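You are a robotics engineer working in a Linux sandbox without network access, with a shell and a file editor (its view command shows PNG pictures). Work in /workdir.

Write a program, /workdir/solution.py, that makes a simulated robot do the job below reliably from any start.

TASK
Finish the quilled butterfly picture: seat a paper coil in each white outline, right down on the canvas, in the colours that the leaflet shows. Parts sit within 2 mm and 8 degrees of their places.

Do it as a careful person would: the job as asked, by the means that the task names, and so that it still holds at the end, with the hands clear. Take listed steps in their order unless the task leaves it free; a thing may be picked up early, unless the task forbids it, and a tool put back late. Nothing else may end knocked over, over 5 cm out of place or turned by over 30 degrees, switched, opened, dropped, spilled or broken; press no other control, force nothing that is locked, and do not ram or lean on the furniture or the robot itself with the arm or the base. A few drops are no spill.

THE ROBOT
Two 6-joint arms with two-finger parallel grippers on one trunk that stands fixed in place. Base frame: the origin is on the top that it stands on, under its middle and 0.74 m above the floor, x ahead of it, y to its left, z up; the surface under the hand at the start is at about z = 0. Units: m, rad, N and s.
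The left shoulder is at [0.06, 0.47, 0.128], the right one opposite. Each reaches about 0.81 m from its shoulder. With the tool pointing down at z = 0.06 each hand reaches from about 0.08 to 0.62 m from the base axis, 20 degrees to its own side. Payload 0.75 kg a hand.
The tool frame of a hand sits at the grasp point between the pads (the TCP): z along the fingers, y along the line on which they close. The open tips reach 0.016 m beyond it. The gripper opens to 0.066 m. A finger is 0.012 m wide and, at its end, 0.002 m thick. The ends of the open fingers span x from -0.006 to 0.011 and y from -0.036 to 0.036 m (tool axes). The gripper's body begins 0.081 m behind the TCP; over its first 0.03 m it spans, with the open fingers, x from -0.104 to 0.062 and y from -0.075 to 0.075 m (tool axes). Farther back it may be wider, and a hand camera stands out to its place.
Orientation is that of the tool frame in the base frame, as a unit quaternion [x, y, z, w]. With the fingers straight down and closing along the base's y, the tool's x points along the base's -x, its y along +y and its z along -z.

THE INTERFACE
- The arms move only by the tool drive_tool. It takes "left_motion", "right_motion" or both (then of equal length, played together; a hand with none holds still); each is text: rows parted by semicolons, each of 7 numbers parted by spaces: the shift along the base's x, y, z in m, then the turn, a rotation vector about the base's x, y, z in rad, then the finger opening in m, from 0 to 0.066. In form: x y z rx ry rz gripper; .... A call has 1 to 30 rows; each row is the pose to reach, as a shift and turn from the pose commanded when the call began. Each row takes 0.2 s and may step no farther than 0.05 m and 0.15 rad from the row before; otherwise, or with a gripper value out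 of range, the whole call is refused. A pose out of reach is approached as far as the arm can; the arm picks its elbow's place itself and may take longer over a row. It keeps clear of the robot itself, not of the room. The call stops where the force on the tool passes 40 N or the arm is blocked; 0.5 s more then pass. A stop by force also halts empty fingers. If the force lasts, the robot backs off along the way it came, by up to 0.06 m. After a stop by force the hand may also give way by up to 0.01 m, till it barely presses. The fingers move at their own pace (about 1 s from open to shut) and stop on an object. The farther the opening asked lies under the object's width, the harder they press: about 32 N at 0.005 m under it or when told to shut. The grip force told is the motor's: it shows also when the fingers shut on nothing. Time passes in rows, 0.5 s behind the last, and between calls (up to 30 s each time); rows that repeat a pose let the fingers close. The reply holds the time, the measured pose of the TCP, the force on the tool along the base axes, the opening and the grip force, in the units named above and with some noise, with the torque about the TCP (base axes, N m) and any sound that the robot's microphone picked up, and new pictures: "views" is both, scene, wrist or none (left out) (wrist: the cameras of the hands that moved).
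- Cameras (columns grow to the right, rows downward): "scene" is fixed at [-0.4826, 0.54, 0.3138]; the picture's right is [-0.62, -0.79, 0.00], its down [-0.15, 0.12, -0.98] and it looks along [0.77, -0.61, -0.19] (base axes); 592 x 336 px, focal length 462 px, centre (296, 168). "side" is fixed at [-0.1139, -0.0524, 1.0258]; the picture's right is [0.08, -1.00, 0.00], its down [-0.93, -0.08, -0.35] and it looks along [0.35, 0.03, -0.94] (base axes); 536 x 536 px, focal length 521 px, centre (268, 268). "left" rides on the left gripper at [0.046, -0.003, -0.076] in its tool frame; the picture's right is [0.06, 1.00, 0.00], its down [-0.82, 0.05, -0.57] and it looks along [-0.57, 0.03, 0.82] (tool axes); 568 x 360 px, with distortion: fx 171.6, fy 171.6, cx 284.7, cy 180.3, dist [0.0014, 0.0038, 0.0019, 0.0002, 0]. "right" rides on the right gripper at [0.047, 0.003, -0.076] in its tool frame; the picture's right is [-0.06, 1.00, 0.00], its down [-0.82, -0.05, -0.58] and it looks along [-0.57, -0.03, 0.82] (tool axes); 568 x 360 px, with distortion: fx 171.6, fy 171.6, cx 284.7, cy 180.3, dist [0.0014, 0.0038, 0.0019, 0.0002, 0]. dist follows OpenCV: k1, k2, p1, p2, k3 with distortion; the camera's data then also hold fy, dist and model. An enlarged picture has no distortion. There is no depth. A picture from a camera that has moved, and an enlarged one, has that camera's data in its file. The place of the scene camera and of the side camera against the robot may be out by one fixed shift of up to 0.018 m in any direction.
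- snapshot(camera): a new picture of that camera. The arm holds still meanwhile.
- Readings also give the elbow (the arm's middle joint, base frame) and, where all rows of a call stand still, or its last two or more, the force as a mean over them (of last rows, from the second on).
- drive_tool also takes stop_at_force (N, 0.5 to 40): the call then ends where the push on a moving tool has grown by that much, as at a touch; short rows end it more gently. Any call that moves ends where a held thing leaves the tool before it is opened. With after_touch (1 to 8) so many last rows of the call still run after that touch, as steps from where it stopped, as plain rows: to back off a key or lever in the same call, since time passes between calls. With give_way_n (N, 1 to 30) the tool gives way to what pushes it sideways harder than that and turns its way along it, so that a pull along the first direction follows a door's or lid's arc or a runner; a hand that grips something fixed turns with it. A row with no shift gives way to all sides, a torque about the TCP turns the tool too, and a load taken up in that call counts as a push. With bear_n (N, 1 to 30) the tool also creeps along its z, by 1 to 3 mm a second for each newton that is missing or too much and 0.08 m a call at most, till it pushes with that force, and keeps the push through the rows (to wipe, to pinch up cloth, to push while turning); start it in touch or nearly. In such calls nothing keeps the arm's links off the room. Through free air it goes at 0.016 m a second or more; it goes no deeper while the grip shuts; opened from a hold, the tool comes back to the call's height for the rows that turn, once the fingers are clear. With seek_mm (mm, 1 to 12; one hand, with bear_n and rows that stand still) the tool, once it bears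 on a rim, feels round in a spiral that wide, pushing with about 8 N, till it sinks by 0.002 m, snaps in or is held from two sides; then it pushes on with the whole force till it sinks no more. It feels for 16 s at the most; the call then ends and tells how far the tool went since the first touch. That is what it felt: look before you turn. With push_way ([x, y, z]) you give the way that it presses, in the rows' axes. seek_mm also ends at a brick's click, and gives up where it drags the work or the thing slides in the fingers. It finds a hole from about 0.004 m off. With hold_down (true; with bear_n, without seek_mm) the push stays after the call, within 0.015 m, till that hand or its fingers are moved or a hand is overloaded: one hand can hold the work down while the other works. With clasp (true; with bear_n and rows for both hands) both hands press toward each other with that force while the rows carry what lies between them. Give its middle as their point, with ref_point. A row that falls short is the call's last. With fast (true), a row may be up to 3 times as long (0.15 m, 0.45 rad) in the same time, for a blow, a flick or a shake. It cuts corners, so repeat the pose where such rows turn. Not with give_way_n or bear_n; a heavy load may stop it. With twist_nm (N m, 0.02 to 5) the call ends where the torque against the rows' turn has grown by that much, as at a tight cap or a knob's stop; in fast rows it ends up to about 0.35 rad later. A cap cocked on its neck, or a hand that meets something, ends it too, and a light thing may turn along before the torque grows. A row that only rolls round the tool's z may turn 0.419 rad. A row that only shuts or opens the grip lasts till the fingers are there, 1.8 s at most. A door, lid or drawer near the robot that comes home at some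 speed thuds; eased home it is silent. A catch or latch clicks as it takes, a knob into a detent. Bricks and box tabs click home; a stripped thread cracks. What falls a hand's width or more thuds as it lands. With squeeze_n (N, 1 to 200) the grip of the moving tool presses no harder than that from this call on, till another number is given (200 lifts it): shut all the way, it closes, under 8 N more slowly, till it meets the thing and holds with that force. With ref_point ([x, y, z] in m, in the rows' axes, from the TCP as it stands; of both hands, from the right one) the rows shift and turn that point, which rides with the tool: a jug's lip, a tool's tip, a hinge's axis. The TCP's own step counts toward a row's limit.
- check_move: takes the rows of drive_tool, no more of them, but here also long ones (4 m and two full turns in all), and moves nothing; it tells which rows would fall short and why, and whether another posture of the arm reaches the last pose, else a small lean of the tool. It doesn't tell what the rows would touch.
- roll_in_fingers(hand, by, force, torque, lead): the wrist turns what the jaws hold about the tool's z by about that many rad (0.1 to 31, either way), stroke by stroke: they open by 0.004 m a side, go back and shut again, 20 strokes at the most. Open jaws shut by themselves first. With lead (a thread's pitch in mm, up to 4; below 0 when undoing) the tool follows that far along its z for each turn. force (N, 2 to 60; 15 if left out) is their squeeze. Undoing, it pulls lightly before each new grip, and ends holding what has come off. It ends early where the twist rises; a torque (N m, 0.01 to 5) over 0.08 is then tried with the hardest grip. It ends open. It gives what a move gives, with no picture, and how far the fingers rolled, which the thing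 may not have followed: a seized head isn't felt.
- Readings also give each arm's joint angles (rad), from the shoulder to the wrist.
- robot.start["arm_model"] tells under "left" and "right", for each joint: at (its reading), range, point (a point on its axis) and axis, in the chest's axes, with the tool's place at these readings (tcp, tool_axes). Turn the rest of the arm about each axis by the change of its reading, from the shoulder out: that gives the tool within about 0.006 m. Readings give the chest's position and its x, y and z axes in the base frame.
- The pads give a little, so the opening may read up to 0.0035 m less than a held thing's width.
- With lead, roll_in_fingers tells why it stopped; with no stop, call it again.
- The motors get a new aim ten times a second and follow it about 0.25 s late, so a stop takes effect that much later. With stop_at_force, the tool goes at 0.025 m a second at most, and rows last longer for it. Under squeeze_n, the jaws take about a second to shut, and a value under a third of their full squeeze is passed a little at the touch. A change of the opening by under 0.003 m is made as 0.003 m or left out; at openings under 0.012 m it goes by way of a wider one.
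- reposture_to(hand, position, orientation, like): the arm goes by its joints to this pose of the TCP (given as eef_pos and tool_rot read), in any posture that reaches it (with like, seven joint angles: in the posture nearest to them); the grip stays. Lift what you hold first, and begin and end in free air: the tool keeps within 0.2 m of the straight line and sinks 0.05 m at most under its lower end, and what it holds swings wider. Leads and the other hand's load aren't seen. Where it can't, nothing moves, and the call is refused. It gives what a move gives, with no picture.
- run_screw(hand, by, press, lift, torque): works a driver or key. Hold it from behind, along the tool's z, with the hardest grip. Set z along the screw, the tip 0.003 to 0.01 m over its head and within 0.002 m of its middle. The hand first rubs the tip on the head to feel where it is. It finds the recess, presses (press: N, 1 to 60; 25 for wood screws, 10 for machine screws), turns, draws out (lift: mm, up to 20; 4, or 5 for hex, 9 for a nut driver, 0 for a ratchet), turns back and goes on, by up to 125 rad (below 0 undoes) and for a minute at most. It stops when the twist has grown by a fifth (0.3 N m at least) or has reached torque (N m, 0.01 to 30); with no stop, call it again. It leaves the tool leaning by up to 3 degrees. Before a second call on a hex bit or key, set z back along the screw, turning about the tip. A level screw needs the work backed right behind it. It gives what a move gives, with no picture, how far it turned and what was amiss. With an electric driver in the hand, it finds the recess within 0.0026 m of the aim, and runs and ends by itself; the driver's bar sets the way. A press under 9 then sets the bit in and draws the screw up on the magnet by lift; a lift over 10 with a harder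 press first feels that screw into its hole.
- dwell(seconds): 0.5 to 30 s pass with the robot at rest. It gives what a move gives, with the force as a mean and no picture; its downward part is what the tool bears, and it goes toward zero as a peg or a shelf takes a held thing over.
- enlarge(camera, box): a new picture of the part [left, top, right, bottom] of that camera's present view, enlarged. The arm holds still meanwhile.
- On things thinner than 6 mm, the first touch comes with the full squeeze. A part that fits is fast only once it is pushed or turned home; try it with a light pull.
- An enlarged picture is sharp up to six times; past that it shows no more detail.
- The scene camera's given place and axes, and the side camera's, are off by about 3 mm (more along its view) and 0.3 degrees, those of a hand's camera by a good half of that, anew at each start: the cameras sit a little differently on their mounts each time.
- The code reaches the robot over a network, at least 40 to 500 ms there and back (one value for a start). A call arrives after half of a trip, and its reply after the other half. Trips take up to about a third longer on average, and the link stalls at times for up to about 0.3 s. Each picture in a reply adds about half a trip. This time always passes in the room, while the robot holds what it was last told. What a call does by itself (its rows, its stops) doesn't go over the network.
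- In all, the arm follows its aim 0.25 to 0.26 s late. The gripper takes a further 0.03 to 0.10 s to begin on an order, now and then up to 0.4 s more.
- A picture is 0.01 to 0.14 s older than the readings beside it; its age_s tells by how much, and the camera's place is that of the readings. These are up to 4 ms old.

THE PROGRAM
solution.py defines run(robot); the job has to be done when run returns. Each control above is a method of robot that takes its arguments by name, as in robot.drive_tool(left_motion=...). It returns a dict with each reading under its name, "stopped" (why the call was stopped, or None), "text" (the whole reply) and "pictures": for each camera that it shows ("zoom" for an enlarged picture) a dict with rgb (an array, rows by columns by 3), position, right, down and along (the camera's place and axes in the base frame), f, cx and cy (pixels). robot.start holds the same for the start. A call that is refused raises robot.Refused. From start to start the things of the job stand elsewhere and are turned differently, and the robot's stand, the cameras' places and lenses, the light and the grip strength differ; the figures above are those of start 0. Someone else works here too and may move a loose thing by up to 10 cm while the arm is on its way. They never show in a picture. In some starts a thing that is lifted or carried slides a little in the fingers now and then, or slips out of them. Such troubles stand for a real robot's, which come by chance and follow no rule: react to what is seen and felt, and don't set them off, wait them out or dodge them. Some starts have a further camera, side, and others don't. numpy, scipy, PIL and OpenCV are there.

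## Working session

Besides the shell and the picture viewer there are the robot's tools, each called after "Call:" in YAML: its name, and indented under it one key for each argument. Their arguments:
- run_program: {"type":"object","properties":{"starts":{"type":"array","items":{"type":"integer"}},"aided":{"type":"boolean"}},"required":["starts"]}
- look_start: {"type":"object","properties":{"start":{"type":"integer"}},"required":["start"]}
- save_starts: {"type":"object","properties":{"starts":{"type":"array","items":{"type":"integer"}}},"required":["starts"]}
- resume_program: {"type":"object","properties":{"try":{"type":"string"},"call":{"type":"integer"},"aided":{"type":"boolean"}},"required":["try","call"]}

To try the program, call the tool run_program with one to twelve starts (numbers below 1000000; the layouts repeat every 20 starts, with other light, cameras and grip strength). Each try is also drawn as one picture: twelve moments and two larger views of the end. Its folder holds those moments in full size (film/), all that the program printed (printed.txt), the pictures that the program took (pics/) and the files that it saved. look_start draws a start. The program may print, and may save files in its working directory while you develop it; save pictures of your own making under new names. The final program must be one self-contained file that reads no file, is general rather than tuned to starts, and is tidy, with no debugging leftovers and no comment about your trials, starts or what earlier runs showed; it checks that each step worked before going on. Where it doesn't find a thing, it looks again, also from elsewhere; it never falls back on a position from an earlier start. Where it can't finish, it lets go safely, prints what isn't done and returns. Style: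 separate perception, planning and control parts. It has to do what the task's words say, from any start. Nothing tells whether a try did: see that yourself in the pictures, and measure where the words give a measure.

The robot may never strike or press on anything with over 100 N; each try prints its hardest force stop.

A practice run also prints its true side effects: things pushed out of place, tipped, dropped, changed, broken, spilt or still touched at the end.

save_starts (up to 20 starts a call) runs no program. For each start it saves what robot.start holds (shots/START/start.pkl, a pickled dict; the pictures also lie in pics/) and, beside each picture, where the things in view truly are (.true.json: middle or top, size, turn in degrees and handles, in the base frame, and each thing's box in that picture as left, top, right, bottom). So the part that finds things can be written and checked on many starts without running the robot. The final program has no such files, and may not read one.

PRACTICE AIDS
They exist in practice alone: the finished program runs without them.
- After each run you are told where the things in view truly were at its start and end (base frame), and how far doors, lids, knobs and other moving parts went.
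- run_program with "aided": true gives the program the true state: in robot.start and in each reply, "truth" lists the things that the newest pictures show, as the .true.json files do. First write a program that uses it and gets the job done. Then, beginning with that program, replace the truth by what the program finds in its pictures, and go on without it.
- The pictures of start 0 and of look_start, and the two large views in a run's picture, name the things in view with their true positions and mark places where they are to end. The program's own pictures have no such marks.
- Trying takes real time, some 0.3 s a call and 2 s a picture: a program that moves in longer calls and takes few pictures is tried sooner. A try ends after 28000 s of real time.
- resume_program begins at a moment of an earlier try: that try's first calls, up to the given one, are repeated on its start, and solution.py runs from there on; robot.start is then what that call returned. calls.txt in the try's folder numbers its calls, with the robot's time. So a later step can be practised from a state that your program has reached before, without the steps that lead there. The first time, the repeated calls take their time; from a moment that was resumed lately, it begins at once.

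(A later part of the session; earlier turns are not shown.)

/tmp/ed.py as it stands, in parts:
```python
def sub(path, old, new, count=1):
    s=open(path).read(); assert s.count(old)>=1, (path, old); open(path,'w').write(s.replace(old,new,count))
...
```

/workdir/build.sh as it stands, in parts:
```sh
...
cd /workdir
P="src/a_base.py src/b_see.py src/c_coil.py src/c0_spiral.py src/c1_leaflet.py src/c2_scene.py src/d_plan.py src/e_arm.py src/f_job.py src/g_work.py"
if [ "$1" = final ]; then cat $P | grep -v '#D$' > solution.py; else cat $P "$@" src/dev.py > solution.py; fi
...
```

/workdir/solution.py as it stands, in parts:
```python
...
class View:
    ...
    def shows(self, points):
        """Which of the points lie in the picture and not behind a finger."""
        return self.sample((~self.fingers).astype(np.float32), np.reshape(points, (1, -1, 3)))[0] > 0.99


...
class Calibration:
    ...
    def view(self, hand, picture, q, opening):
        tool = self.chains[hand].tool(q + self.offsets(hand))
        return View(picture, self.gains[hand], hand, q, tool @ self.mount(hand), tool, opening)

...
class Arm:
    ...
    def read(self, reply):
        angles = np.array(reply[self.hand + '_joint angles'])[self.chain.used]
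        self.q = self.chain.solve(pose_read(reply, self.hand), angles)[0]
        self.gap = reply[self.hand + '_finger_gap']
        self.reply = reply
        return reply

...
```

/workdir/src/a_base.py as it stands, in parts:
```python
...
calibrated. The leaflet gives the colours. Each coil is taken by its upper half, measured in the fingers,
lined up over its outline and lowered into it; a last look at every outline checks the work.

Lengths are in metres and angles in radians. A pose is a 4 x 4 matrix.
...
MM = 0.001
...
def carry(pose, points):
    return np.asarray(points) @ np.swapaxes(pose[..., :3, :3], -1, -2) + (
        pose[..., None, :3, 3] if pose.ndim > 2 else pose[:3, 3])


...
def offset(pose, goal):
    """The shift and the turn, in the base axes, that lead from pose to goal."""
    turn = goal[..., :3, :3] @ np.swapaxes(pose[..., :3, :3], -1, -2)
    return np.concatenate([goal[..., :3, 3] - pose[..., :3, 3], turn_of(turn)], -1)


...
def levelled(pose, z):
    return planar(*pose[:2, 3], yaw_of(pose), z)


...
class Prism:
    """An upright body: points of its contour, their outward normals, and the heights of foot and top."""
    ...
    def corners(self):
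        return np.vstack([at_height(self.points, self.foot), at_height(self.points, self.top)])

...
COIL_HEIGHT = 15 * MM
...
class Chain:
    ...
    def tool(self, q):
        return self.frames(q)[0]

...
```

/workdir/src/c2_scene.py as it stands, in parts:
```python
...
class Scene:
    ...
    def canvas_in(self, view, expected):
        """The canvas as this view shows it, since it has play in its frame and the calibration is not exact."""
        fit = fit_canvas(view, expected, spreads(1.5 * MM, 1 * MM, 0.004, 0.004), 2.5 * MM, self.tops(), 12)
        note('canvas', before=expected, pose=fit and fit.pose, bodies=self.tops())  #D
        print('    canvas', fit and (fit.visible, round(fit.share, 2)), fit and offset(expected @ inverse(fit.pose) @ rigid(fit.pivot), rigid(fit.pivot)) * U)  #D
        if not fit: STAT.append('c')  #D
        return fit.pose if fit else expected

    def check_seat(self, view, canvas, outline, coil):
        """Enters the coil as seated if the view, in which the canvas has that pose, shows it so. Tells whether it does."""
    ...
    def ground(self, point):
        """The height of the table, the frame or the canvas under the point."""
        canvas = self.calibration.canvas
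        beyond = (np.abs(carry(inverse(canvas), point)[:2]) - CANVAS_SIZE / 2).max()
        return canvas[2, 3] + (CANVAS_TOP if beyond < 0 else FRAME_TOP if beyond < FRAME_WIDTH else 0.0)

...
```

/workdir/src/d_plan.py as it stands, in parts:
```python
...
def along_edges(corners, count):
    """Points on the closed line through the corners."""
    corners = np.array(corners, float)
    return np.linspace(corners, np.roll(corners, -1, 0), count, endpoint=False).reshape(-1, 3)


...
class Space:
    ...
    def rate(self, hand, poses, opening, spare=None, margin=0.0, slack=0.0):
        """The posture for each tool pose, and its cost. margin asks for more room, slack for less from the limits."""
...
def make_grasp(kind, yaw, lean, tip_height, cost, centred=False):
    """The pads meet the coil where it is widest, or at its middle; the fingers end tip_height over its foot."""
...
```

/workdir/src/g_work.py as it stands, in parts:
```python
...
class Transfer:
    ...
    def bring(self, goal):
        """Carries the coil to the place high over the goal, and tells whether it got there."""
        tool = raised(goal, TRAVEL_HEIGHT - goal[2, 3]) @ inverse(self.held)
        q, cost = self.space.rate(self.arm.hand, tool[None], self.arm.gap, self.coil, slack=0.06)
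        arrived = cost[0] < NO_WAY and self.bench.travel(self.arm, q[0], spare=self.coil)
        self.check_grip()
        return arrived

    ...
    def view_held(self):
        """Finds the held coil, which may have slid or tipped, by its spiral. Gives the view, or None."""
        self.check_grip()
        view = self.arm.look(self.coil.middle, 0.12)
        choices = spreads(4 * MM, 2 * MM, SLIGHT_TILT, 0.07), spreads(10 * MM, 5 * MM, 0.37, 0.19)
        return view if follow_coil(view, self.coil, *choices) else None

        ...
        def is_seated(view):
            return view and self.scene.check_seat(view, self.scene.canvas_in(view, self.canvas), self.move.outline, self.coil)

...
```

```bash
cd /workdir && sed -n 1740,2140p solution.py
```

```text
        first = self.active.hand if self.active else hand_for(point)
        hands = sorted(HANDS, key=lambda hand: hand != first)
        return next(filter(None, (self.look_at(hand, point, 0.16, 0.2, lean=lean) for hand in hands)), None)

    def find_again(self, coil):
        """Updates a loose coil from a close view, and tells whether it is there."""
        view = self.close_up(coil.middle)
        return view is not None and self.scene.locate(view, coil)

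    def examine(self, stray):
        self.views_left -= 2
        views = [self.close_up(stray.middle, lean) for lean in (-0.1, 0.6)]
        if not (all(views) and self.scene.take_in(stray, *views)):
            self.scene.lose(stray)

    def look_round(self, point, turn=0.0):
        """Takes in what lies round the point."""
        hand = hand_for(point)
        view = self.look_at(hand, (*point[:2], 0.0), 0.28, 0.5, turn * SIDES[hand])
        if view:
            self.scene.update(view)
            for stray in sorted(self.scene.strays(view), key=lambda stray: norm(stray.middle[:2] - point[:2])):
                if any(outline.takes(stray) for outline in self.scene.lacking()):
                    self.examine(stray)

    def search(self, near=None):
        """Looks again, first round the point and then everywhere, until a coil is known for each open outline."""
        stops = []
        if near is not None:
            stops += [(near + (shift, 0.0, 0.0), 0.0) for shift in (0.0, -0.1, 0.1)]
        for turn in (-0.6, 0.5):
            stops += [((x, y * side, 0.0), turn) for side in (1, -1) for y in (0.12, 0.38)
                      for x in (0.0, 0.13, 0.26, 0.39, 0.52)]
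        for place, turn in stops:
            if self.scene.lacking() and self.views_left > 0 and self.scene.is_on_table(place):
                self.views_left -= 1
                self.look_round(place, turn)

    def recheck(self):
        """Looks closely at each loose coil, and forgets those that aren't there."""
        for coil in self.scene.loose():
            if not self.find_again(coil):
                self.scene.lose(coil)


# ======================================================================================================
# Control: moving one coil
# ======================================================================================================

APPROACH_HEIGHT = 0.04
HOVER_HEIGHT = WALL_HEIGHT + 10 * MM
# The hand sinks as its fingers close, by this share of its distance from the shoulder.
SINKING = 0.004
# Where the coil is aimed, in the frame of its outline, on the first and on later attempts to seat it.
SEATING_AIMS = MM * np.array([(0, 0), (0, 0), (-0.6, 0), (0.6, 0), (0, 0.6), (0, -0.6)])


class Lost(Exception):
    """The coil is no longer where it was, on the table or in the fingers."""


class Transfer:
    """Carries out one move, and checks each step of it."""

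    def __init__(self, bench, planner, move):
        self.bench, self.planner, self.move = bench, planner, move
        self.scene, self.space = bench.scene, bench.space
        self.arm, self.coil = bench.use(move.hand), move.coil
        self.source = self.coil.pose
        self.canvas = bench.calibration.canvas
        self.held = None
        self.spiral_error = np.eye(4)

    def run(self):
        """Tells whether the move went as planned, or has only to be planned anew."""
        if not self.approach():
            return self.give_up(self.source)
        if self.is_outdated():
            return True
        if not self.take():
            return self.give_up(self.source)
        if self.move.outline is None:
            return self.set_down(self.move.goal) or self.give_up(self.move.goal)
        if not self.seat():
            self.put_aside()
            return False
        self.release()
        return self.confirm()

    def give_up(self, pose):
        """Has the planner avoid this grasp for a coil at that pose."""
        self.planner.avoid(self.arm.hand, pose @ self.move.grasp.grip)
        return False

    def measure_lying(self):
        if not self.scene.locate(self.arm.look(self.coil.middle, 0.16), self.coil):
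            raise Lost

    def is_outdated(self):
        """Whether the coil lies so differently from the plan that the grasp has to be chosen anew."""
        change, grasp = offset(self.source, self.coil.pose), self.move.grasp
        cost = self.space.rate(self.arm.hand, (self.coil.pose @ grasp.grip)[None], grasp.opening, self.coil, slack=0.06)[1]
        return norm(change[:2]) > 9 * MM or norm(change[3:5]) > 0.1 or abs(change[5]) > 0.25 or cost[0] >= NO_WAY

    def approach(self):
        """Brings the open hand over the coil."""
        arm, grasp = self.arm, self.move.grasp
        goal = self.coil.pose @ grasp.grip
        above = arm.chain.solve(raised(goal, APPROACH_HEIGHT), arm.chain.solve(goal)[0])[0]
        if not self.bench.travel(arm, above, grasp.opening):
            return False
        self.measure_lying()
        return True

    def reach(self):
        """Lowers the open fingers round the coil, and tells whether they got there."""
        arm, grip = self.arm, self.move.grasp.grip
        if not arm.go(raised(self.coil.pose @ grip, 0.018)):
            return False
        self.measure_lying()
        goal = raised(self.coil.pose @ grip, SINKING * norm(self.coil.middle - arm.chain.shoulder))
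        error = offset(arm.tool, goal)
        if norm(error[:2]) > 4.5 * MM or norm(error[3:]) > 0.1 or not arm.shift(error[:3] + (0.0, 0.0, 7 * MM)):
            return False
        for _ in range(2):
            moved = arm.shift(offset(arm.tool, goal)[:3])
            error = offset(arm.tool, goal)
            if error[2] > -1 * MM or not moved:
                break
        return abs(error[2]) < 2 * MM and norm(error[:2]) < 3 * MM

    def take(self):
        """Grips the coil and lifts it."""
        arm, coil = self.arm, self.coil
        for _ in range(3):
            if self.reach():
                break
            arm.rise(APPROACH_HEIGHT - offset(coil.pose @ self.move.grasp.grip, arm.tool)[2])
        else:
            return False
        self.source = coil.pose
        arm.grip(0.0)
        if not self.grips():
            self.release()
            self.give_up(self.source)
            raise Lost
        view = arm.look(coil.middle, 0.1)
        follow_coil(view, coil, spreads(5 * MM, 1 * MM, SLIGHT_TILT, 0.13), spreads(8 * MM, 2 * MM, 0.13, 0.7))
        self.held = inverse(arm.tool) @ coil.pose
        self.lift()
        return True

    def grips(self):
        return self.arm.gap > 0.6 * self.coil.kind.width

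    def check_grip(self):
        self.coil.pose = self.arm.tool @ self.held
        if not self.grips():
            self.held = None
            self.arm.rise(max(TRAVEL_HEIGHT - self.coil.pose[2, 3], 0.01))
            raise Lost

    def lift(self):
        self.arm.rise(max(TRAVEL_HEIGHT - (self.arm.tool @ self.held)[2, 3], 0.01))
        self.check_grip()

    def bring(self, goal):
        """Carries the coil to the place high over the goal, and tells whether it got there."""
        tool = raised(goal, TRAVEL_HEIGHT - goal[2, 3]) @ inverse(self.held)
        q, cost = self.space.rate(self.arm.hand, tool[None], self.arm.gap, self.coil, slack=0.06)
        arrived = cost[0] < NO_WAY and self.bench.travel(self.arm, q[0], spare=self.coil)
        self.check_grip()
        return arrived

    def lower(self, goal, height):
        """Shifts the coil's middle to that height over where the goal has it."""
        middle = (self.coil.kind.centre, 0.0, 0.0)
        self.arm.shift(carry(raised(goal, height), middle) - carry(self.arm.tool @ self.held, middle))

    def view_held(self):
        """Finds the held coil, which may have slid or tipped, by its spiral. Gives the view, or None."""
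        self.check_grip()
        view = self.arm.look(self.coil.middle, 0.12)
        choices = spreads(4 * MM, 2 * MM, SLIGHT_TILT, 0.07), spreads(10 * MM, 5 * MM, 0.37, 0.19)
        return view if follow_coil(view, self.coil, *choices) else None

    def measure_held(self):
        """Measures the held coil by its edges, and the canvas under it in the same view, and tells if it could."""
        view = self.view_held()
        if view is None:
            return False
        others = [other.corners() for other in self.scene.coils if other is not self.coil]
        fit = fit_coil(view, self.coil, spreads(2 * MM, 1.5 * MM, 0.015, 0.05), 1.5 * MM, others, exact=True)
        self.spiral_error = inverse(self.coil.pose) @ fit.pose if fit else np.eye(4)
        self.coil.pose = self.coil.pose @ self.spiral_error
        self.held = inverse(view.tool) @ self.coil.pose
        self.canvas = self.scene.canvas_in(view, self.canvas)
        return True

    def tip_height(self):
        """How far the fingers end above the coil's foot."""
        return min(carry(inverse(self.held), finger_corners(side, self.arm.gap))[:, 2].min() for side in (-1, 1))

    def seat(self):
        """Lines the coil up and lowers it, again and again until it has gone right down into its outline."""
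        place = inverse(self.canvas) @ self.move.goal
        for aim in SEATING_AIMS:
            if not self.bring(self.canvas @ place):
                break
            if not self.measure_held() or self.tip_height() < 4.5 * MM:
                return False
            aimed = place @ rigid((*aim, 0.0))
            if self.hover(aimed):
                self.lower(self.canvas @ aimed, WALL_HEIGHT + 3 * MM)
                self.lower(self.canvas @ aimed, -2 * MM)
                if self.is_down(self.canvas @ place):
                    return True
            self.lift()
        return self.give_up(self.move.goal)

    def hover(self, place):
        """Holds the coil close over that place of the canvas, and tells whether it is lined up with it."""
        self.arm.go(raised(self.canvas @ place, HOVER_HEIGHT) @ inverse(self.held))
        seen = self.measure_held()
        error = offset(self.coil.pose, self.canvas @ place)
        return seen and norm(error[:2]) < 3.5 * MM and norm(error[3:5]) < 0.05 and abs(error[5]) < 0.025

    def is_down(self, goal):
        """Whether the held coil's foot is on the canvas all round, or as near it as the fingers let it get."""
        view = self.view_held()
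        if view is None:
            return False
        self.coil.pose = self.coil.pose @ self.spiral_error
        self.held = inverse(view.tool) @ self.coil.pose
        return foot_height(self.coil, goal) < 1.5 * MM + max(WALL_HEIGHT - self.tip_height(), 0.0)

    def release(self):
        self.arm.grip(min(max(self.arm.gap, self.coil.kind.width) + 0.009, FULL_OPENING))
        self.held = None
        self.arm.rise(APPROACH_HEIGHT)

    def confirm(self):
        """Looks at the coil that was let go, if need be from aside too, and tells whether it sits in its outline."""
        def is_seated(view):
            return view and self.scene.check_seat(view, self.scene.canvas_in(view, self.canvas), self.move.outline, self.coil)

        if is_seated(self.arm.look(self.coil.middle, 0.14)):
            return True
        view = self.bench.close_up(self.coil.middle)
        if is_seated(view):
            return True
        if not (view and self.scene.locate(view, self.coil)):
            raise Lost
        return False

    def set_down(self, goal):
        """Puts the coil down at the goal and tells so, or else back where it came from."""
        arrived = self.bring(goal)
        if not arrived:
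            goal = self.source
            if not self.bring(goal):
                goal = levelled(self.coil.pose, self.scene.ground(self.coil.middle))
        if self.view_held():
            self.held = inverse(self.arm.tool) @ self.coil.pose
        self.arm.go(raised(goal, 0.016) @ inverse(self.held))
        self.lower(goal, 6 * MM)
        self.lower(goal, -1.5 * MM)
        self.check_grip()
        self.release()
        self.coil.pose = goal
        self.measure_lying()
        return arrived

    def put_aside(self):
        """Puts the coil down on a free place, to be taken afresh."""
        grasp = Grasp(inverse(self.held), self.move.grasp.opening, 0.0)
        goal = self.planner.resting_place(self.arm.hand, grasp, self.coil)
        self.set_down(self.source if goal is None else goal)


class Righting(Transfer):
    """Brings a toppled coil to a free place, and pushes it over there if it stands on its side."""
    OPENING = 0.05
    # The way of the pushing fingertip: how far it is past the coil's near face, and how far over the coil's top.
    PUSH = MM * np.array([(-4, -12), (5, -3), (15, 0), (26, 0)])

    def run(self):
        if not (self.approach() and self.take()):
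            return self.give_up(self.source)
        goal = self.move.goal if self.bring(self.move.goal) else levelled(self.coil.pose, self.scene.ground(self.coil.middle))
        standing = self.arm.gap < COIL_HEIGHT + 2.5 * MM
        self.arm.go(raised(goal, 0.018) @ inverse(self.held))
        self.lower(goal, 8 * MM)
        self.lower(goal, standing * STANDING_RISE - 1 * MM)
        self.check_grip()
        self.arm.grip(self.OPENING)
        self.held, self.coil.pose = None, goal
        if standing:
            self.push_over(goal[2, 3] + self.coil.kind.width)
        self.arm.rise(APPROACH_HEIGHT)
        if not self.bench.find_again(self.coil):
            raise Lost
        return True

    def measure_lying(self):
        """A toppled coil shows no spiral, so its pose stays as it was found."""

    def grips(self):
        return self.arm.gap > 0.6 * COIL_HEIGHT

    def push_over(self, top):
        tool = self.arm.tool
        way, tips = unit(tool[:3, 1] * (1, 1, 0)), carry(tool, FINGER)[:, 2].min()
        shifts = [way * ((self.OPENING - COIL_HEIGHT) / 2 + past) + (0.0, 0.0, top + over - tips) for past, over in self.PUSH]
        self.arm.follow([self.arm.angles_for(rigid(shift) @ tool) for shift in shifts], step=4 * MM)
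        self.coil.pose = rigid(way * (COIL_HEIGHT + self.coil.kind.width) / 2) @ self.coil.pose


# ======================================================================================================
# The job
# ======================================================================================================

class Job:
    ROUNDS = 3
    MOST_MOVES = 50
    MOST_FAILURES = 7

    def __init__(self, robot):
        self.bench = Bench(robot)
        self.scene = self.bench.scene
        self.planner = Planner(self.scene, self.bench.space)
        self.refused = robot.Refused
        self.moves_left = self.MOST_MOVES
        self.transfer = None

    def next_move(self):
        """The leaflet asks for the round coil first."""
        coils = [coil for coil in self.scene.loose() if coil.failures < self.MOST_FAILURES]
        outlines = self.scene.open_outlines()
        first = [outline for outline in outlines if outline.kind is ROUND]
        return self.planner.next_move(coils, first) or self.planner.next_move(coils, outlines)

    def carry_out(self, move):
        self.moves_left -= 1
        self.transfer = (Righting if move.coil.toppled else Transfer)(self.bench, self.planner, move)
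        try:
            if not self.transfer.run():
                move.coil.failures += 1
                self.bench.look_round(move.coil.middle)
                self.bench.search()
        except Lost:
            self.scene.lose(move.coil)
            self.bench.search(move.coil.middle)

    def inspect(self):
        """Looks at every seated coil once more. One that is no longer down in its outline counts as loose."""
        unchecked = [outline for outline in self.scene.outlines if outline.coil]
        while unchecked:
            first = unchecked.pop(0)
            view = self.bench.close_up(first.coil.middle)
            if view is None:
                continue
            canvas = self.scene.canvas_in(view, self.bench.calibration.canvas)
            if not self.scene.check_seat(view, canvas, first, first.coil):
                first.coil = None
            unchecked = [outline for outline in unchecked if not (
                view.shows(outline.coil.corners()).all() and self.scene.check_seat(view, canvas, outline, outline.coil))]

    def run(self):
        self.bench.prepare()
        for _ in range(self.ROUNDS):
            self.bench.search()
            while self.moves_left and (move := self.next_move()):
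                self.carry_out(move)
            self.inspect()
            if not self.scene.open_outlines():
                break
            self.bench.recheck()

    def withdraw(self):
        """Puts down what is still in the hand, and takes the hand out of the way."""
        if self.transfer and self.transfer.held is not None:
            with suppress(Lost, self.refused):
                self.transfer.put_aside()
        with suppress(self.refused):
            self.bench.park()


def run(robot):
    job = Job(robot)
    try:
        job.run()
    except Exception as trouble:
        print('Not done: %s (%s).' % (trouble, type(trouble).__name__))
    job.withdraw()
    for outline in job.scene.open_outlines():
        print('Not done: a %s outline has no coil.' % outline.kind.name)
```

```bash
cd /workdir && python3 -m pyflakes solution.py 2>&1 | head; awk 'length > 120 {print FILENAME": "FNR": "length}' solution.py; cat > /tmp/unused.py <<'E'
import ast,re,collections
src=open('/workdir/solution.py').read()
t=ast.parse(src)
loads=collections.Counter()
for n in ast.walk(t):
    if isinstance(n,ast.Name) and isinstance(n.ctx,ast.Load): loads[n.id]+=1
    if isinstance(n,ast.Attribute) and isinstance(n.ctx,ast.Load): loads[n.attr]+=1
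for n in ast.walk(t):
    if isinstance(n,(ast.FunctionDef,ast.ClassDef)) and not loads[n.name] and not n.name.startswith('__'): print('def',n.name,n.lineno)
    if isinstance(n,ast.Attribute) and isinstance(n.ctx,ast.Store) and not loads[n.attr]: print('attr',n.attr,n.lineno)
    if isinstance(n,ast.Name) and isinstance(n.ctx,ast.Store) and not loads[n.id] and n.id!='_': print('name',n.id,n.lineno)
    if isinstance(n,(ast.Import,ast.ImportFrom)):
        for a in n.names:
            if not loads[(a.asname or a.name)]: print('import',a.name)
    if isinstance(n,ast.FunctionDef):
        l={x.id for x in ast.walk(n) if isinstance(x,ast.Name) and isinstance(x.ctx,ast.Load)}
        for x in ast.walk(n):
            if isinstance(x,ast.Name) and isinstance(x.ctx,ast.Store) and x.id not in l and x.id!='_': print('local',n.name,x.id,x.lineno)
        for a in n.args.args:
            if a.arg not in l and a.arg!='self': print('arg',n.name,a.arg)
E
python3 /tmp/unused.py; cat src/dev.py; grep -n '#D$' src/*.py
```

```text
python3.13: No module named pyflakes
solution.py: 224: 127
solution.py: 779: 121
solution.py: 1045: 122
solution.py: 1121: 123
solution.py: 1193: 121
solution.py: 1340: 121
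solution.py: 1557: 121
solution.py: 1841: 123
solution.py: 1984: 126
solution.py: 2029: 126
solution.py: 2053: 126
solution.py: 2106: 121


# ---- development wrapper ----
import pickle as _pickle, traceback as _tb
np.set_printoptions(precision=2, suppress=True, linewidth=200)
U=np.array([1e3,1e3,1e3,57.3,57.3,57.3])
def show(T): return np.r_[T[:3,3]*1e3,np.degrees(turn_of(T))]
_LOG = []
STAT = []
def note(tag, **kw): _LOG.append(dict(tag=tag, **kw))
def ncall(): return sum('kw' in e for e in _LOG)
class _Logged:
    def __init__(s, robot): s._r = robot; s.start = robot.start; s.Refused = robot.Refused; _LOG.append(dict(tag='start', r=robot.start))
    def __getattr__(s, name):
        f = getattr(s._r, name)
        def call(**kw):
            r = f(**kw); _LOG.append(dict(tag=name, kw=kw, r=r)); return r
        return call
_look=Arm.look
def _look2(s,point,width):
    v=_look(s,point,width);note('look',h=s.hand,point=point,width=width,values=s.calibration.values.copy(),gains=dict(s.calibration.gains),q=v.q,gap=s.gap);return v
Arm.look=_look2
_play=Arm.play
def _play2(s,aims,*a,**k):
    q0,aim0=s.q,s.aim;ok=_play(s,aims,*a,**k);note('play',h=s.hand,q0=q0,aim0=aim0,aims=np.array(aims),q=s.q,aim=s.aim,ok=ok,opts=k);return ok
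Arm.play=_play2
_run = run
def run(robot):
    import sys,contextlib
    f=open('trace.txt','w')
    try:
        with contextlib.redirect_stdout(f): _run(_Logged(robot))
    finally:
        f.write('# '+' '.join(STAT)+' || %d calls\n'%ncall());f.close();print(''.join(l for l in open('trace.txt') if l.startswith(('#','Not done'))))
        _pickle.dump(_LOG, open('log.pkl', 'wb'))
src/c0_spiral.py:108:        note('spiral', kind=coil.kind.name, colour=coil.colour, before=coil.pose, pose=pose, spread=spread, score=score)  #D
src/c0_spiral.py:109:        print('   ', ncall(), 'spiral %.2f' % score, score > needed and offset(coil.pose, pose) * U)  #D
src/c0_spiral.py:128:    print('    seated? aside %.1f tilt %.1f foot %.1f' % (norm(aside) * 1e3, 57.3 * tilt_of(inverse(goal) @ coil.pose), foot_height(coil, goal) * 1e3))  #D
src/c2_scene.py:135:            print('    edges', fit and (fit.visible, round(fit.share, 2)), fit and offset(coil.pose, fit.pose) * U)  #D
src/c2_scene.py:136:            STAT.append('e')  #D
src/c2_scene.py:149:        note('canvas', before=expected, pose=fit and fit.pose, bodies=self.tops())  #D
src/c2_scene.py:150:        print('    canvas', fit and (fit.visible, round(fit.share, 2)), fit and offset(expected @ inverse(fit.pose) @ rigid(fit.pivot), rigid(fit.pivot)) * U)  #D
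src/c2_scene.py:151:        if not fit: STAT.append('c')  #D
src/c_coil.py:192:    print('    triangulated', middle * 1e3, 'miss %.1f' % (norm(ends[0] - ends[1]) * 1e3), 'yaw %.0f widths %.1f %.1f' % (57.3 * yaws[widths.argmin()], 1e3 * widths.min(), 1e3 * widths.max()))  #D
src/e_arm.py:76:            if cut: print('# CUT', ncall(), self.reply['stopped'], [l for l in self.reply['text'].split('\n') if 'out of reach' in l])  #D
src/f_job.py:154:        STAT.append('x')  #D
src/f_job.py:180:                STAT.append('s')  #D
src/g_work.py:80:        print('    stage', error * U)  #D
src/g_work.py:86:            print('    down', error * U)  #D
src/g_work.py:97:            STAT.append('r')  #D
src/g_work.py:103:        print('    grip', arm.gap, arm.reply[arm.hand + '_grip_force'])  #D
src/g_work.py:120:            print('# DROP', ncall(), show(self.coil.pose))  #D
src/g_work.py:141:        print('    lower', show(inverse(goal) @ self.arm.tool @ self.held), self.arm.reply[self.arm.hand + '_force'])  #D
src/g_work.py:157:        print('    exact', fit and (fit.visible, round(fit.share, 2)), fit and offset(self.coil.pose, fit.pose) * U)  #D
src/g_work.py:172:            print('  --', ncall(), aim * 1e3)  #D
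src/g_work.py:176:                STAT.append('tips%.1f' % (self.tip_height() * 1e3))  #D
src/g_work.py:184:            else: STAT.append('h')  #D
src/g_work.py:193:        print('    hover', error * U, 'tips %.1f' % (self.tip_height() * 1e3))  #D
src/g_work.py:200:            STAT.append('t')  #D
src/g_work.py:204:        print('   ', ncall(), 'contact', show(inverse(goal) @ self.coil.pose), 'foot %.1f' % (foot_height(self.coil, goal) * 1e3))  #D
src/g_work.py:205:        STAT.append('%.1f' % (foot_height(self.coil, goal) * 1e3))  #D
src/g_work.py:220:        STAT.append('again')  #D
src/g_work.py:224:        STAT.append('UNSEATED')  #D
src/g_work.py:285:        STAT.append('push')  #D
src/g_work.py:318:        print('=====', ncall(), move.hand, move.coil.kind.name, move.coil.colour, 'cost %.2f' % move.cost, move.outline and self.scene.outlines.index(move.outline), show(move.coil.pose), show(move.grasp.grip))  #D
src/g_work.py:319:        STAT.append('| %d %s%s' % (ncall(), move.coil.kind.name[0], self.scene.outlines.index(move.outline) if move.outline else '>'))  #D
src/g_work.py:324:                STAT.append('FAIL')  #D
src/g_work.py:329:            STAT.append('LOST')  #D
src/g_work.py:343:                STAT.append('REDO%d' % self.scene.outlines.index(first))  #D
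src/g_work.py:354:            STAT.append('| %d' % ncall())  #D
src/g_work.py:359:        self.bench.look_at(self.bench.active.hand, self.bench.calibration.canvas[:3, 3] + (0, 0, WALL_TOP), 0.25, 0.42, 0.0)  #D
src/g_work.py:360:        note('final')  #D
src/g_work.py:377:        print(''.join('# ' + line + '\n' for line in _tb.format_exc().split('\n')))  #D
```

```bash
cd /workdir && mkdir -p old/v4 && cp src/*.py old/v4/ && for n in 224 779 1045 1121 1193 1340 1557 1841 1984 2029 2053 2106; do sed -n "${n}p" solution.py; done; awk 'length > 120 {print FNR}' solution.py | tr '\n' ' '; cat /tmp/ed.py; sed -n 305,380p src/g_work.py
```

```text
LEAFLET_CORNERS = np.array([(x, y, z) for x in (-0.21, 0.21) for y, z in ((0, 0), (0.193, 0), (0.135, 0.265), (0.193, 0.265))])
    """The pose of a coil, however it lies, from its patches as seen from above and from aside; None if they disagree."""
        return [carry(coil.pose, Prism(coil.kind.body.points, None, foot, COIL_HEIGHT).corners()) for coil, foot in parts]
        """Enters the coil as seated if the view, in which the canvas has that pose, shows it so. Tells whether it does."""
    along_edges([(-0.104, -0.025, -0.085), (-0.06, -0.025, -0.081), (-0.06, 0.025, -0.081), (-0.104, 0.025, -0.085)], 2),
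        grasps += [make_grasp(kind, yaw, lean, 8.5 * MM, 5.0, True) for yaw in (-np.pi / 2, np.pi / 2) for lean in leans]
            way = offset(self.chain.tool(np.linspace(last, aim, 9)[:-1]), self.chain.tool(np.linspace(last, aim, 9)[1:]))
        cost = self.space.rate(self.arm.hand, (self.coil.pose @ grasp.grip)[None], grasp.opening, self.coil, slack=0.06)[1]
            return view and self.scene.check_seat(view, self.scene.canvas_in(view, self.canvas), self.move.outline, self.coil)
        goal = self.move.goal if self.bring(self.move.goal) else levelled(self.coil.pose, self.scene.ground(self.coil.middle))
        shifts = [way * ((self.OPENING - COIL_HEIGHT) / 2 + past) + (0.0, 0.0, top + over - tips) for past, over in self.PUSH]
                view.shows(outline.coil.corners()).all() and self.scene.check_seat(view, canvas, outline, outline.coil))]
224 779 1045 1121 1193 1340 1557 1841 1984 2029 2053 2106 def sub(path, old, new, count=1):
    s=open(path).read(); assert s.count(old)>=1, (path, old); open(path,'w').write(s.replace(old,new,count))
def cut(path, start, end, new=''):
    s=open(path).read(); i=s.index(start); j=s.index(end,i) if end else len(s); open(path,'w').write(s[:i]+new+s[j:])
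        self.planner = Planner(self.scene, self.bench.space)
        self.refused = robot.Refused
        self.moves_left = self.MOST_MOVES
        self.transfer = None

    def next_move(self):
        """The leaflet asks for the round coil first."""
        coils = [coil for coil in self.scene.loose() if coil.failures < self.MOST_FAILURES]
        outlines = self.scene.open_outlines()
        first = [outline for outline in outlines if outline.kind is ROUND]
        return self.planner.next_move(coils, first) or self.planner.next_move(coils, outlines)

    def carry_out(self, move):
        print('=====', ncall(), move.hand, move.coil.kind.name, move.coil.colour, 'cost %.2f' % move.cost, move.outline and self.scene.outlines.index(move.outline), show(move.coil.pose), show(move.grasp.grip))  #D
        STAT.append('| %d %s%s' % (ncall(), move.coil.kind.name[0], self.scene.outlines.index(move.outline) if move.outline else '>'))  #D
        self.moves_left -= 1
        self.transfer = (Righting if move.coil.toppled else Transfer)(self.bench, self.planner, move)
        try:
            if not self.transfer.run():
                STAT.append('FAIL')  #D
                move.coil.failures += 1
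                self.bench.look_round(move.coil.middle)
                self.bench.search()
        except Lost:
            STAT.append('LOST')  #D
            self.scene.lose(move.coil)
            self.bench.search(move.coil.middle)

    def inspect(self):
        """Looks at every seated coil once more. One that is no longer down in its outline counts as loose."""
        unchecked = [outline for outline in self.scene.outlines if outline.coil]
        while unchecked:
            first = unchecked.pop(0)
            view = self.bench.close_up(first.coil.middle)
            if view is None:
                continue
            canvas = self.scene.canvas_in(view, self.bench.calibration.canvas)
            if not self.scene.check_seat(view, canvas, first, first.coil):
                STAT.append('REDO%d' % self.scene.outlines.index(first))  #D
                first.coil = None
            unchecked = [outline for outline in unchecked if not (
                view.shows(outline.coil.corners()).all() and self.scene.check_seat(view, canvas, outline, outline.coil))]

    def run(self):
        self.bench.prepare()
        for _ in range(self.ROUNDS):
            self.bench.search()
            while self.moves_left and (move := self.next_move()):
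                self.carry_out(move)
            STAT.append('| %d' % ncall())  #D
            self.inspect()
            if not self.scene.open_outlines():
                break
            self.bench.recheck()
        self.bench.look_at(self.bench.active.hand, self.bench.calibration.canvas[:3, 3] + (0, 0, WALL_TOP), 0.25, 0.42, 0.0)  #D
        note('final')  #D

    def withdraw(self):
        """Puts down what is still in the hand, and takes the hand out of the way."""
        if self.transfer and self.transfer.held is not None:
            with suppress(Lost, self.refused):
                self.transfer.put_aside()
        with suppress(self.refused):
            self.bench.park()


def run(robot):
    job = Job(robot)
    try:
        job.run()
    except Exception as trouble:
        print('Not done: %s (%s).' % (trouble, type(trouble).__name__))
        print(''.join('# ' + line + '\n' for line in _tb.format_exc().split('\n')))  #D
    job.withdraw()
    for outline in job.scene.open_outlines():
        print('Not done: a %s outline has no coil.' % outline.kind.name)
```

```bash
cd /workdir && cat > /tmp/e1.py <<'E'
exec(open('/tmp/ed.py').read())
sub('src/a_base.py',"LEAFLET_CORNERS = np.array([(x, y, z) for x in (-0.21, 0.21) for y, z in ((0, 0), (0.193, 0), (0.135, 0.265), (0.193, 0.265))])",
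"LEAFLET_CORNERS = np.array([(x, y, z) for x in (-0.21, 0.21)\n                            for y, z in ((0, 0), (0.193, 0), (0.135, 0.265), (0.193, 0.265))])")
sub('src/a_base.py',"lined up over its outline and lowered into it; a last look at every outline checks the work.\n",
"lined up over its outline and lowered into it. One that was moved or has slipped is looked for again, and\nlaid flat first if it has toppled. A last look at every outline checks the work.\n")
sub('src/c_coil.py','"""The pose of a coil, however it lies, from its patches as seen from above and from aside; None if they disagree."""',
'"""The pose of a coil, however it lies, from its patches seen from above and aside; None if they disagree."""')
sub('src/c2_scene.py',"""        return [carry(coil.pose, Prism(coil.kind.body.points, None, foot, COIL_HEIGHT).corners()) for coil, foot in parts]""",
"""        return [carry(coil.pose, replace(coil.kind.body, foot=foot).corners()) for coil, foot in parts]""")
sub('src/c2_scene.py','"""Enters the coil as seated if the view, in which the canvas has that pose, shows it so. Tells whether it does."""',
'"""Enters the coil as seated, and tells so, if the view shows it in the outline of a canvas at that pose."""')
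sub('src/d_plan.py',"""    along_edges([(-0.104, -0.025, -0.085), (-0.06, -0.025, -0.081), (-0.06, 0.025, -0.081), (-0.104, 0.025, -0.085)], 2),""",
"""    along_edges([(-0.104, -0.025, -0.085), (-0.06, -0.025, -0.081),
                 (-0.06, 0.025, -0.081), (-0.104, 0.025, -0.085)], 2),""")
sub('src/d_plan.py',"""        grasps += [make_grasp(kind, yaw, lean, 8.5 * MM, 5.0, True) for yaw in (-np.pi / 2, np.pi / 2) for lean in leans]""",
"""        lengthwise = (-np.pi / 2, np.pi / 2)
        grasps += [make_grasp(kind, yaw, lean, 8.5 * MM, 5.0, True) for yaw in lengthwise for lean in leans]""")
sub('src/e_arm.py',"""            way = offset(self.chain.tool(np.linspace(last, aim, 9)[:-1]), self.chain.tool(np.linspace(last, aim, 9)[1:]))
""","""            tools = self.chain.tool(np.linspace(last, aim, 9))
            way = offset(tools[:-1], tools[1:])
""")
sub('src/g_work.py',"""        cost = self.space.rate(self.arm.hand, (self.coil.pose @ grasp.grip)[None], grasp.opening, self.coil, slack=0.06)[1]
""","""        tool = self.coil.pose @ grasp.grip
        _, cost = self.space.rate(self.arm.hand, tool[None], grasp.opening, self.coil, slack=0.06)
""")
sub('src/g_work.py',"""            return view and self.scene.check_seat(view, self.scene.canvas_in(view, self.canvas), self.move.outline, self.coil)
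""","""            return self.scene.check_seat(view, self.scene.canvas_in(view, self.canvas), self.move.outline, self.coil)
""")
sub('src/g_work.py',"""        if is_seated(view):
            return True
""","""        if view and is_seated(view):
            return True
""")
sub('src/g_work.py',"""        goal = self.move.goal if self.bring(self.move.goal) else levelled(self.coil.pose, self.scene.ground(self.coil.middle))
""","""        goal = self.move.goal if self.bring(self.move.goal) else self.place_below()
""")
sub('src/g_work.py',"""                goal = levelled(self.coil.pose, self.scene.ground(self.coil.middle))
        if self.view_held():""","""                goal = self.place_below()
        if self.view_held():""")
sub('src/g_work.py',"""    def set_down(self, goal):
""","""    def place_below(self):
        return levelled(self.coil.pose, self.scene.ground(self.coil.middle))

    def set_down(self, goal):
""")
sub('src/g_work.py',"""        shifts = [way * ((self.OPENING - COIL_HEIGHT) / 2 + past) + (0.0, 0.0, top + over - tips) for past, over in self.PUSH]
""","""        touch = way * (self.OPENING - COIL_HEIGHT) / 2 + (0.0, 0.0, top - tips)
        shifts = [touch + way * past + (0.0, 0.0, over) for past, over in self.PUSH]
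""")
sub('src/g_work.py',"""            unchecked = [outline for outline in unchecked if not (
                view.shows(outline.coil.corners()).all() and self.scene.check_seat(view, canvas, outline, outline.coil))]
""","""            shown = [outline for outline in unchecked if view.shows(outline.coil.corners()).all()]
            for outline in shown:
                if self.scene.check_seat(view, canvas, outline, outline.coil):
                    unchecked.remove(outline)
""")
E
python3 /tmp/e1.py && ./build.sh final && awk 'length > 120 {print FNR": "length}' solution.py; python3 /tmp/unused.py; ./build.sh; grep -c inject solution.py
```

```text
0
```

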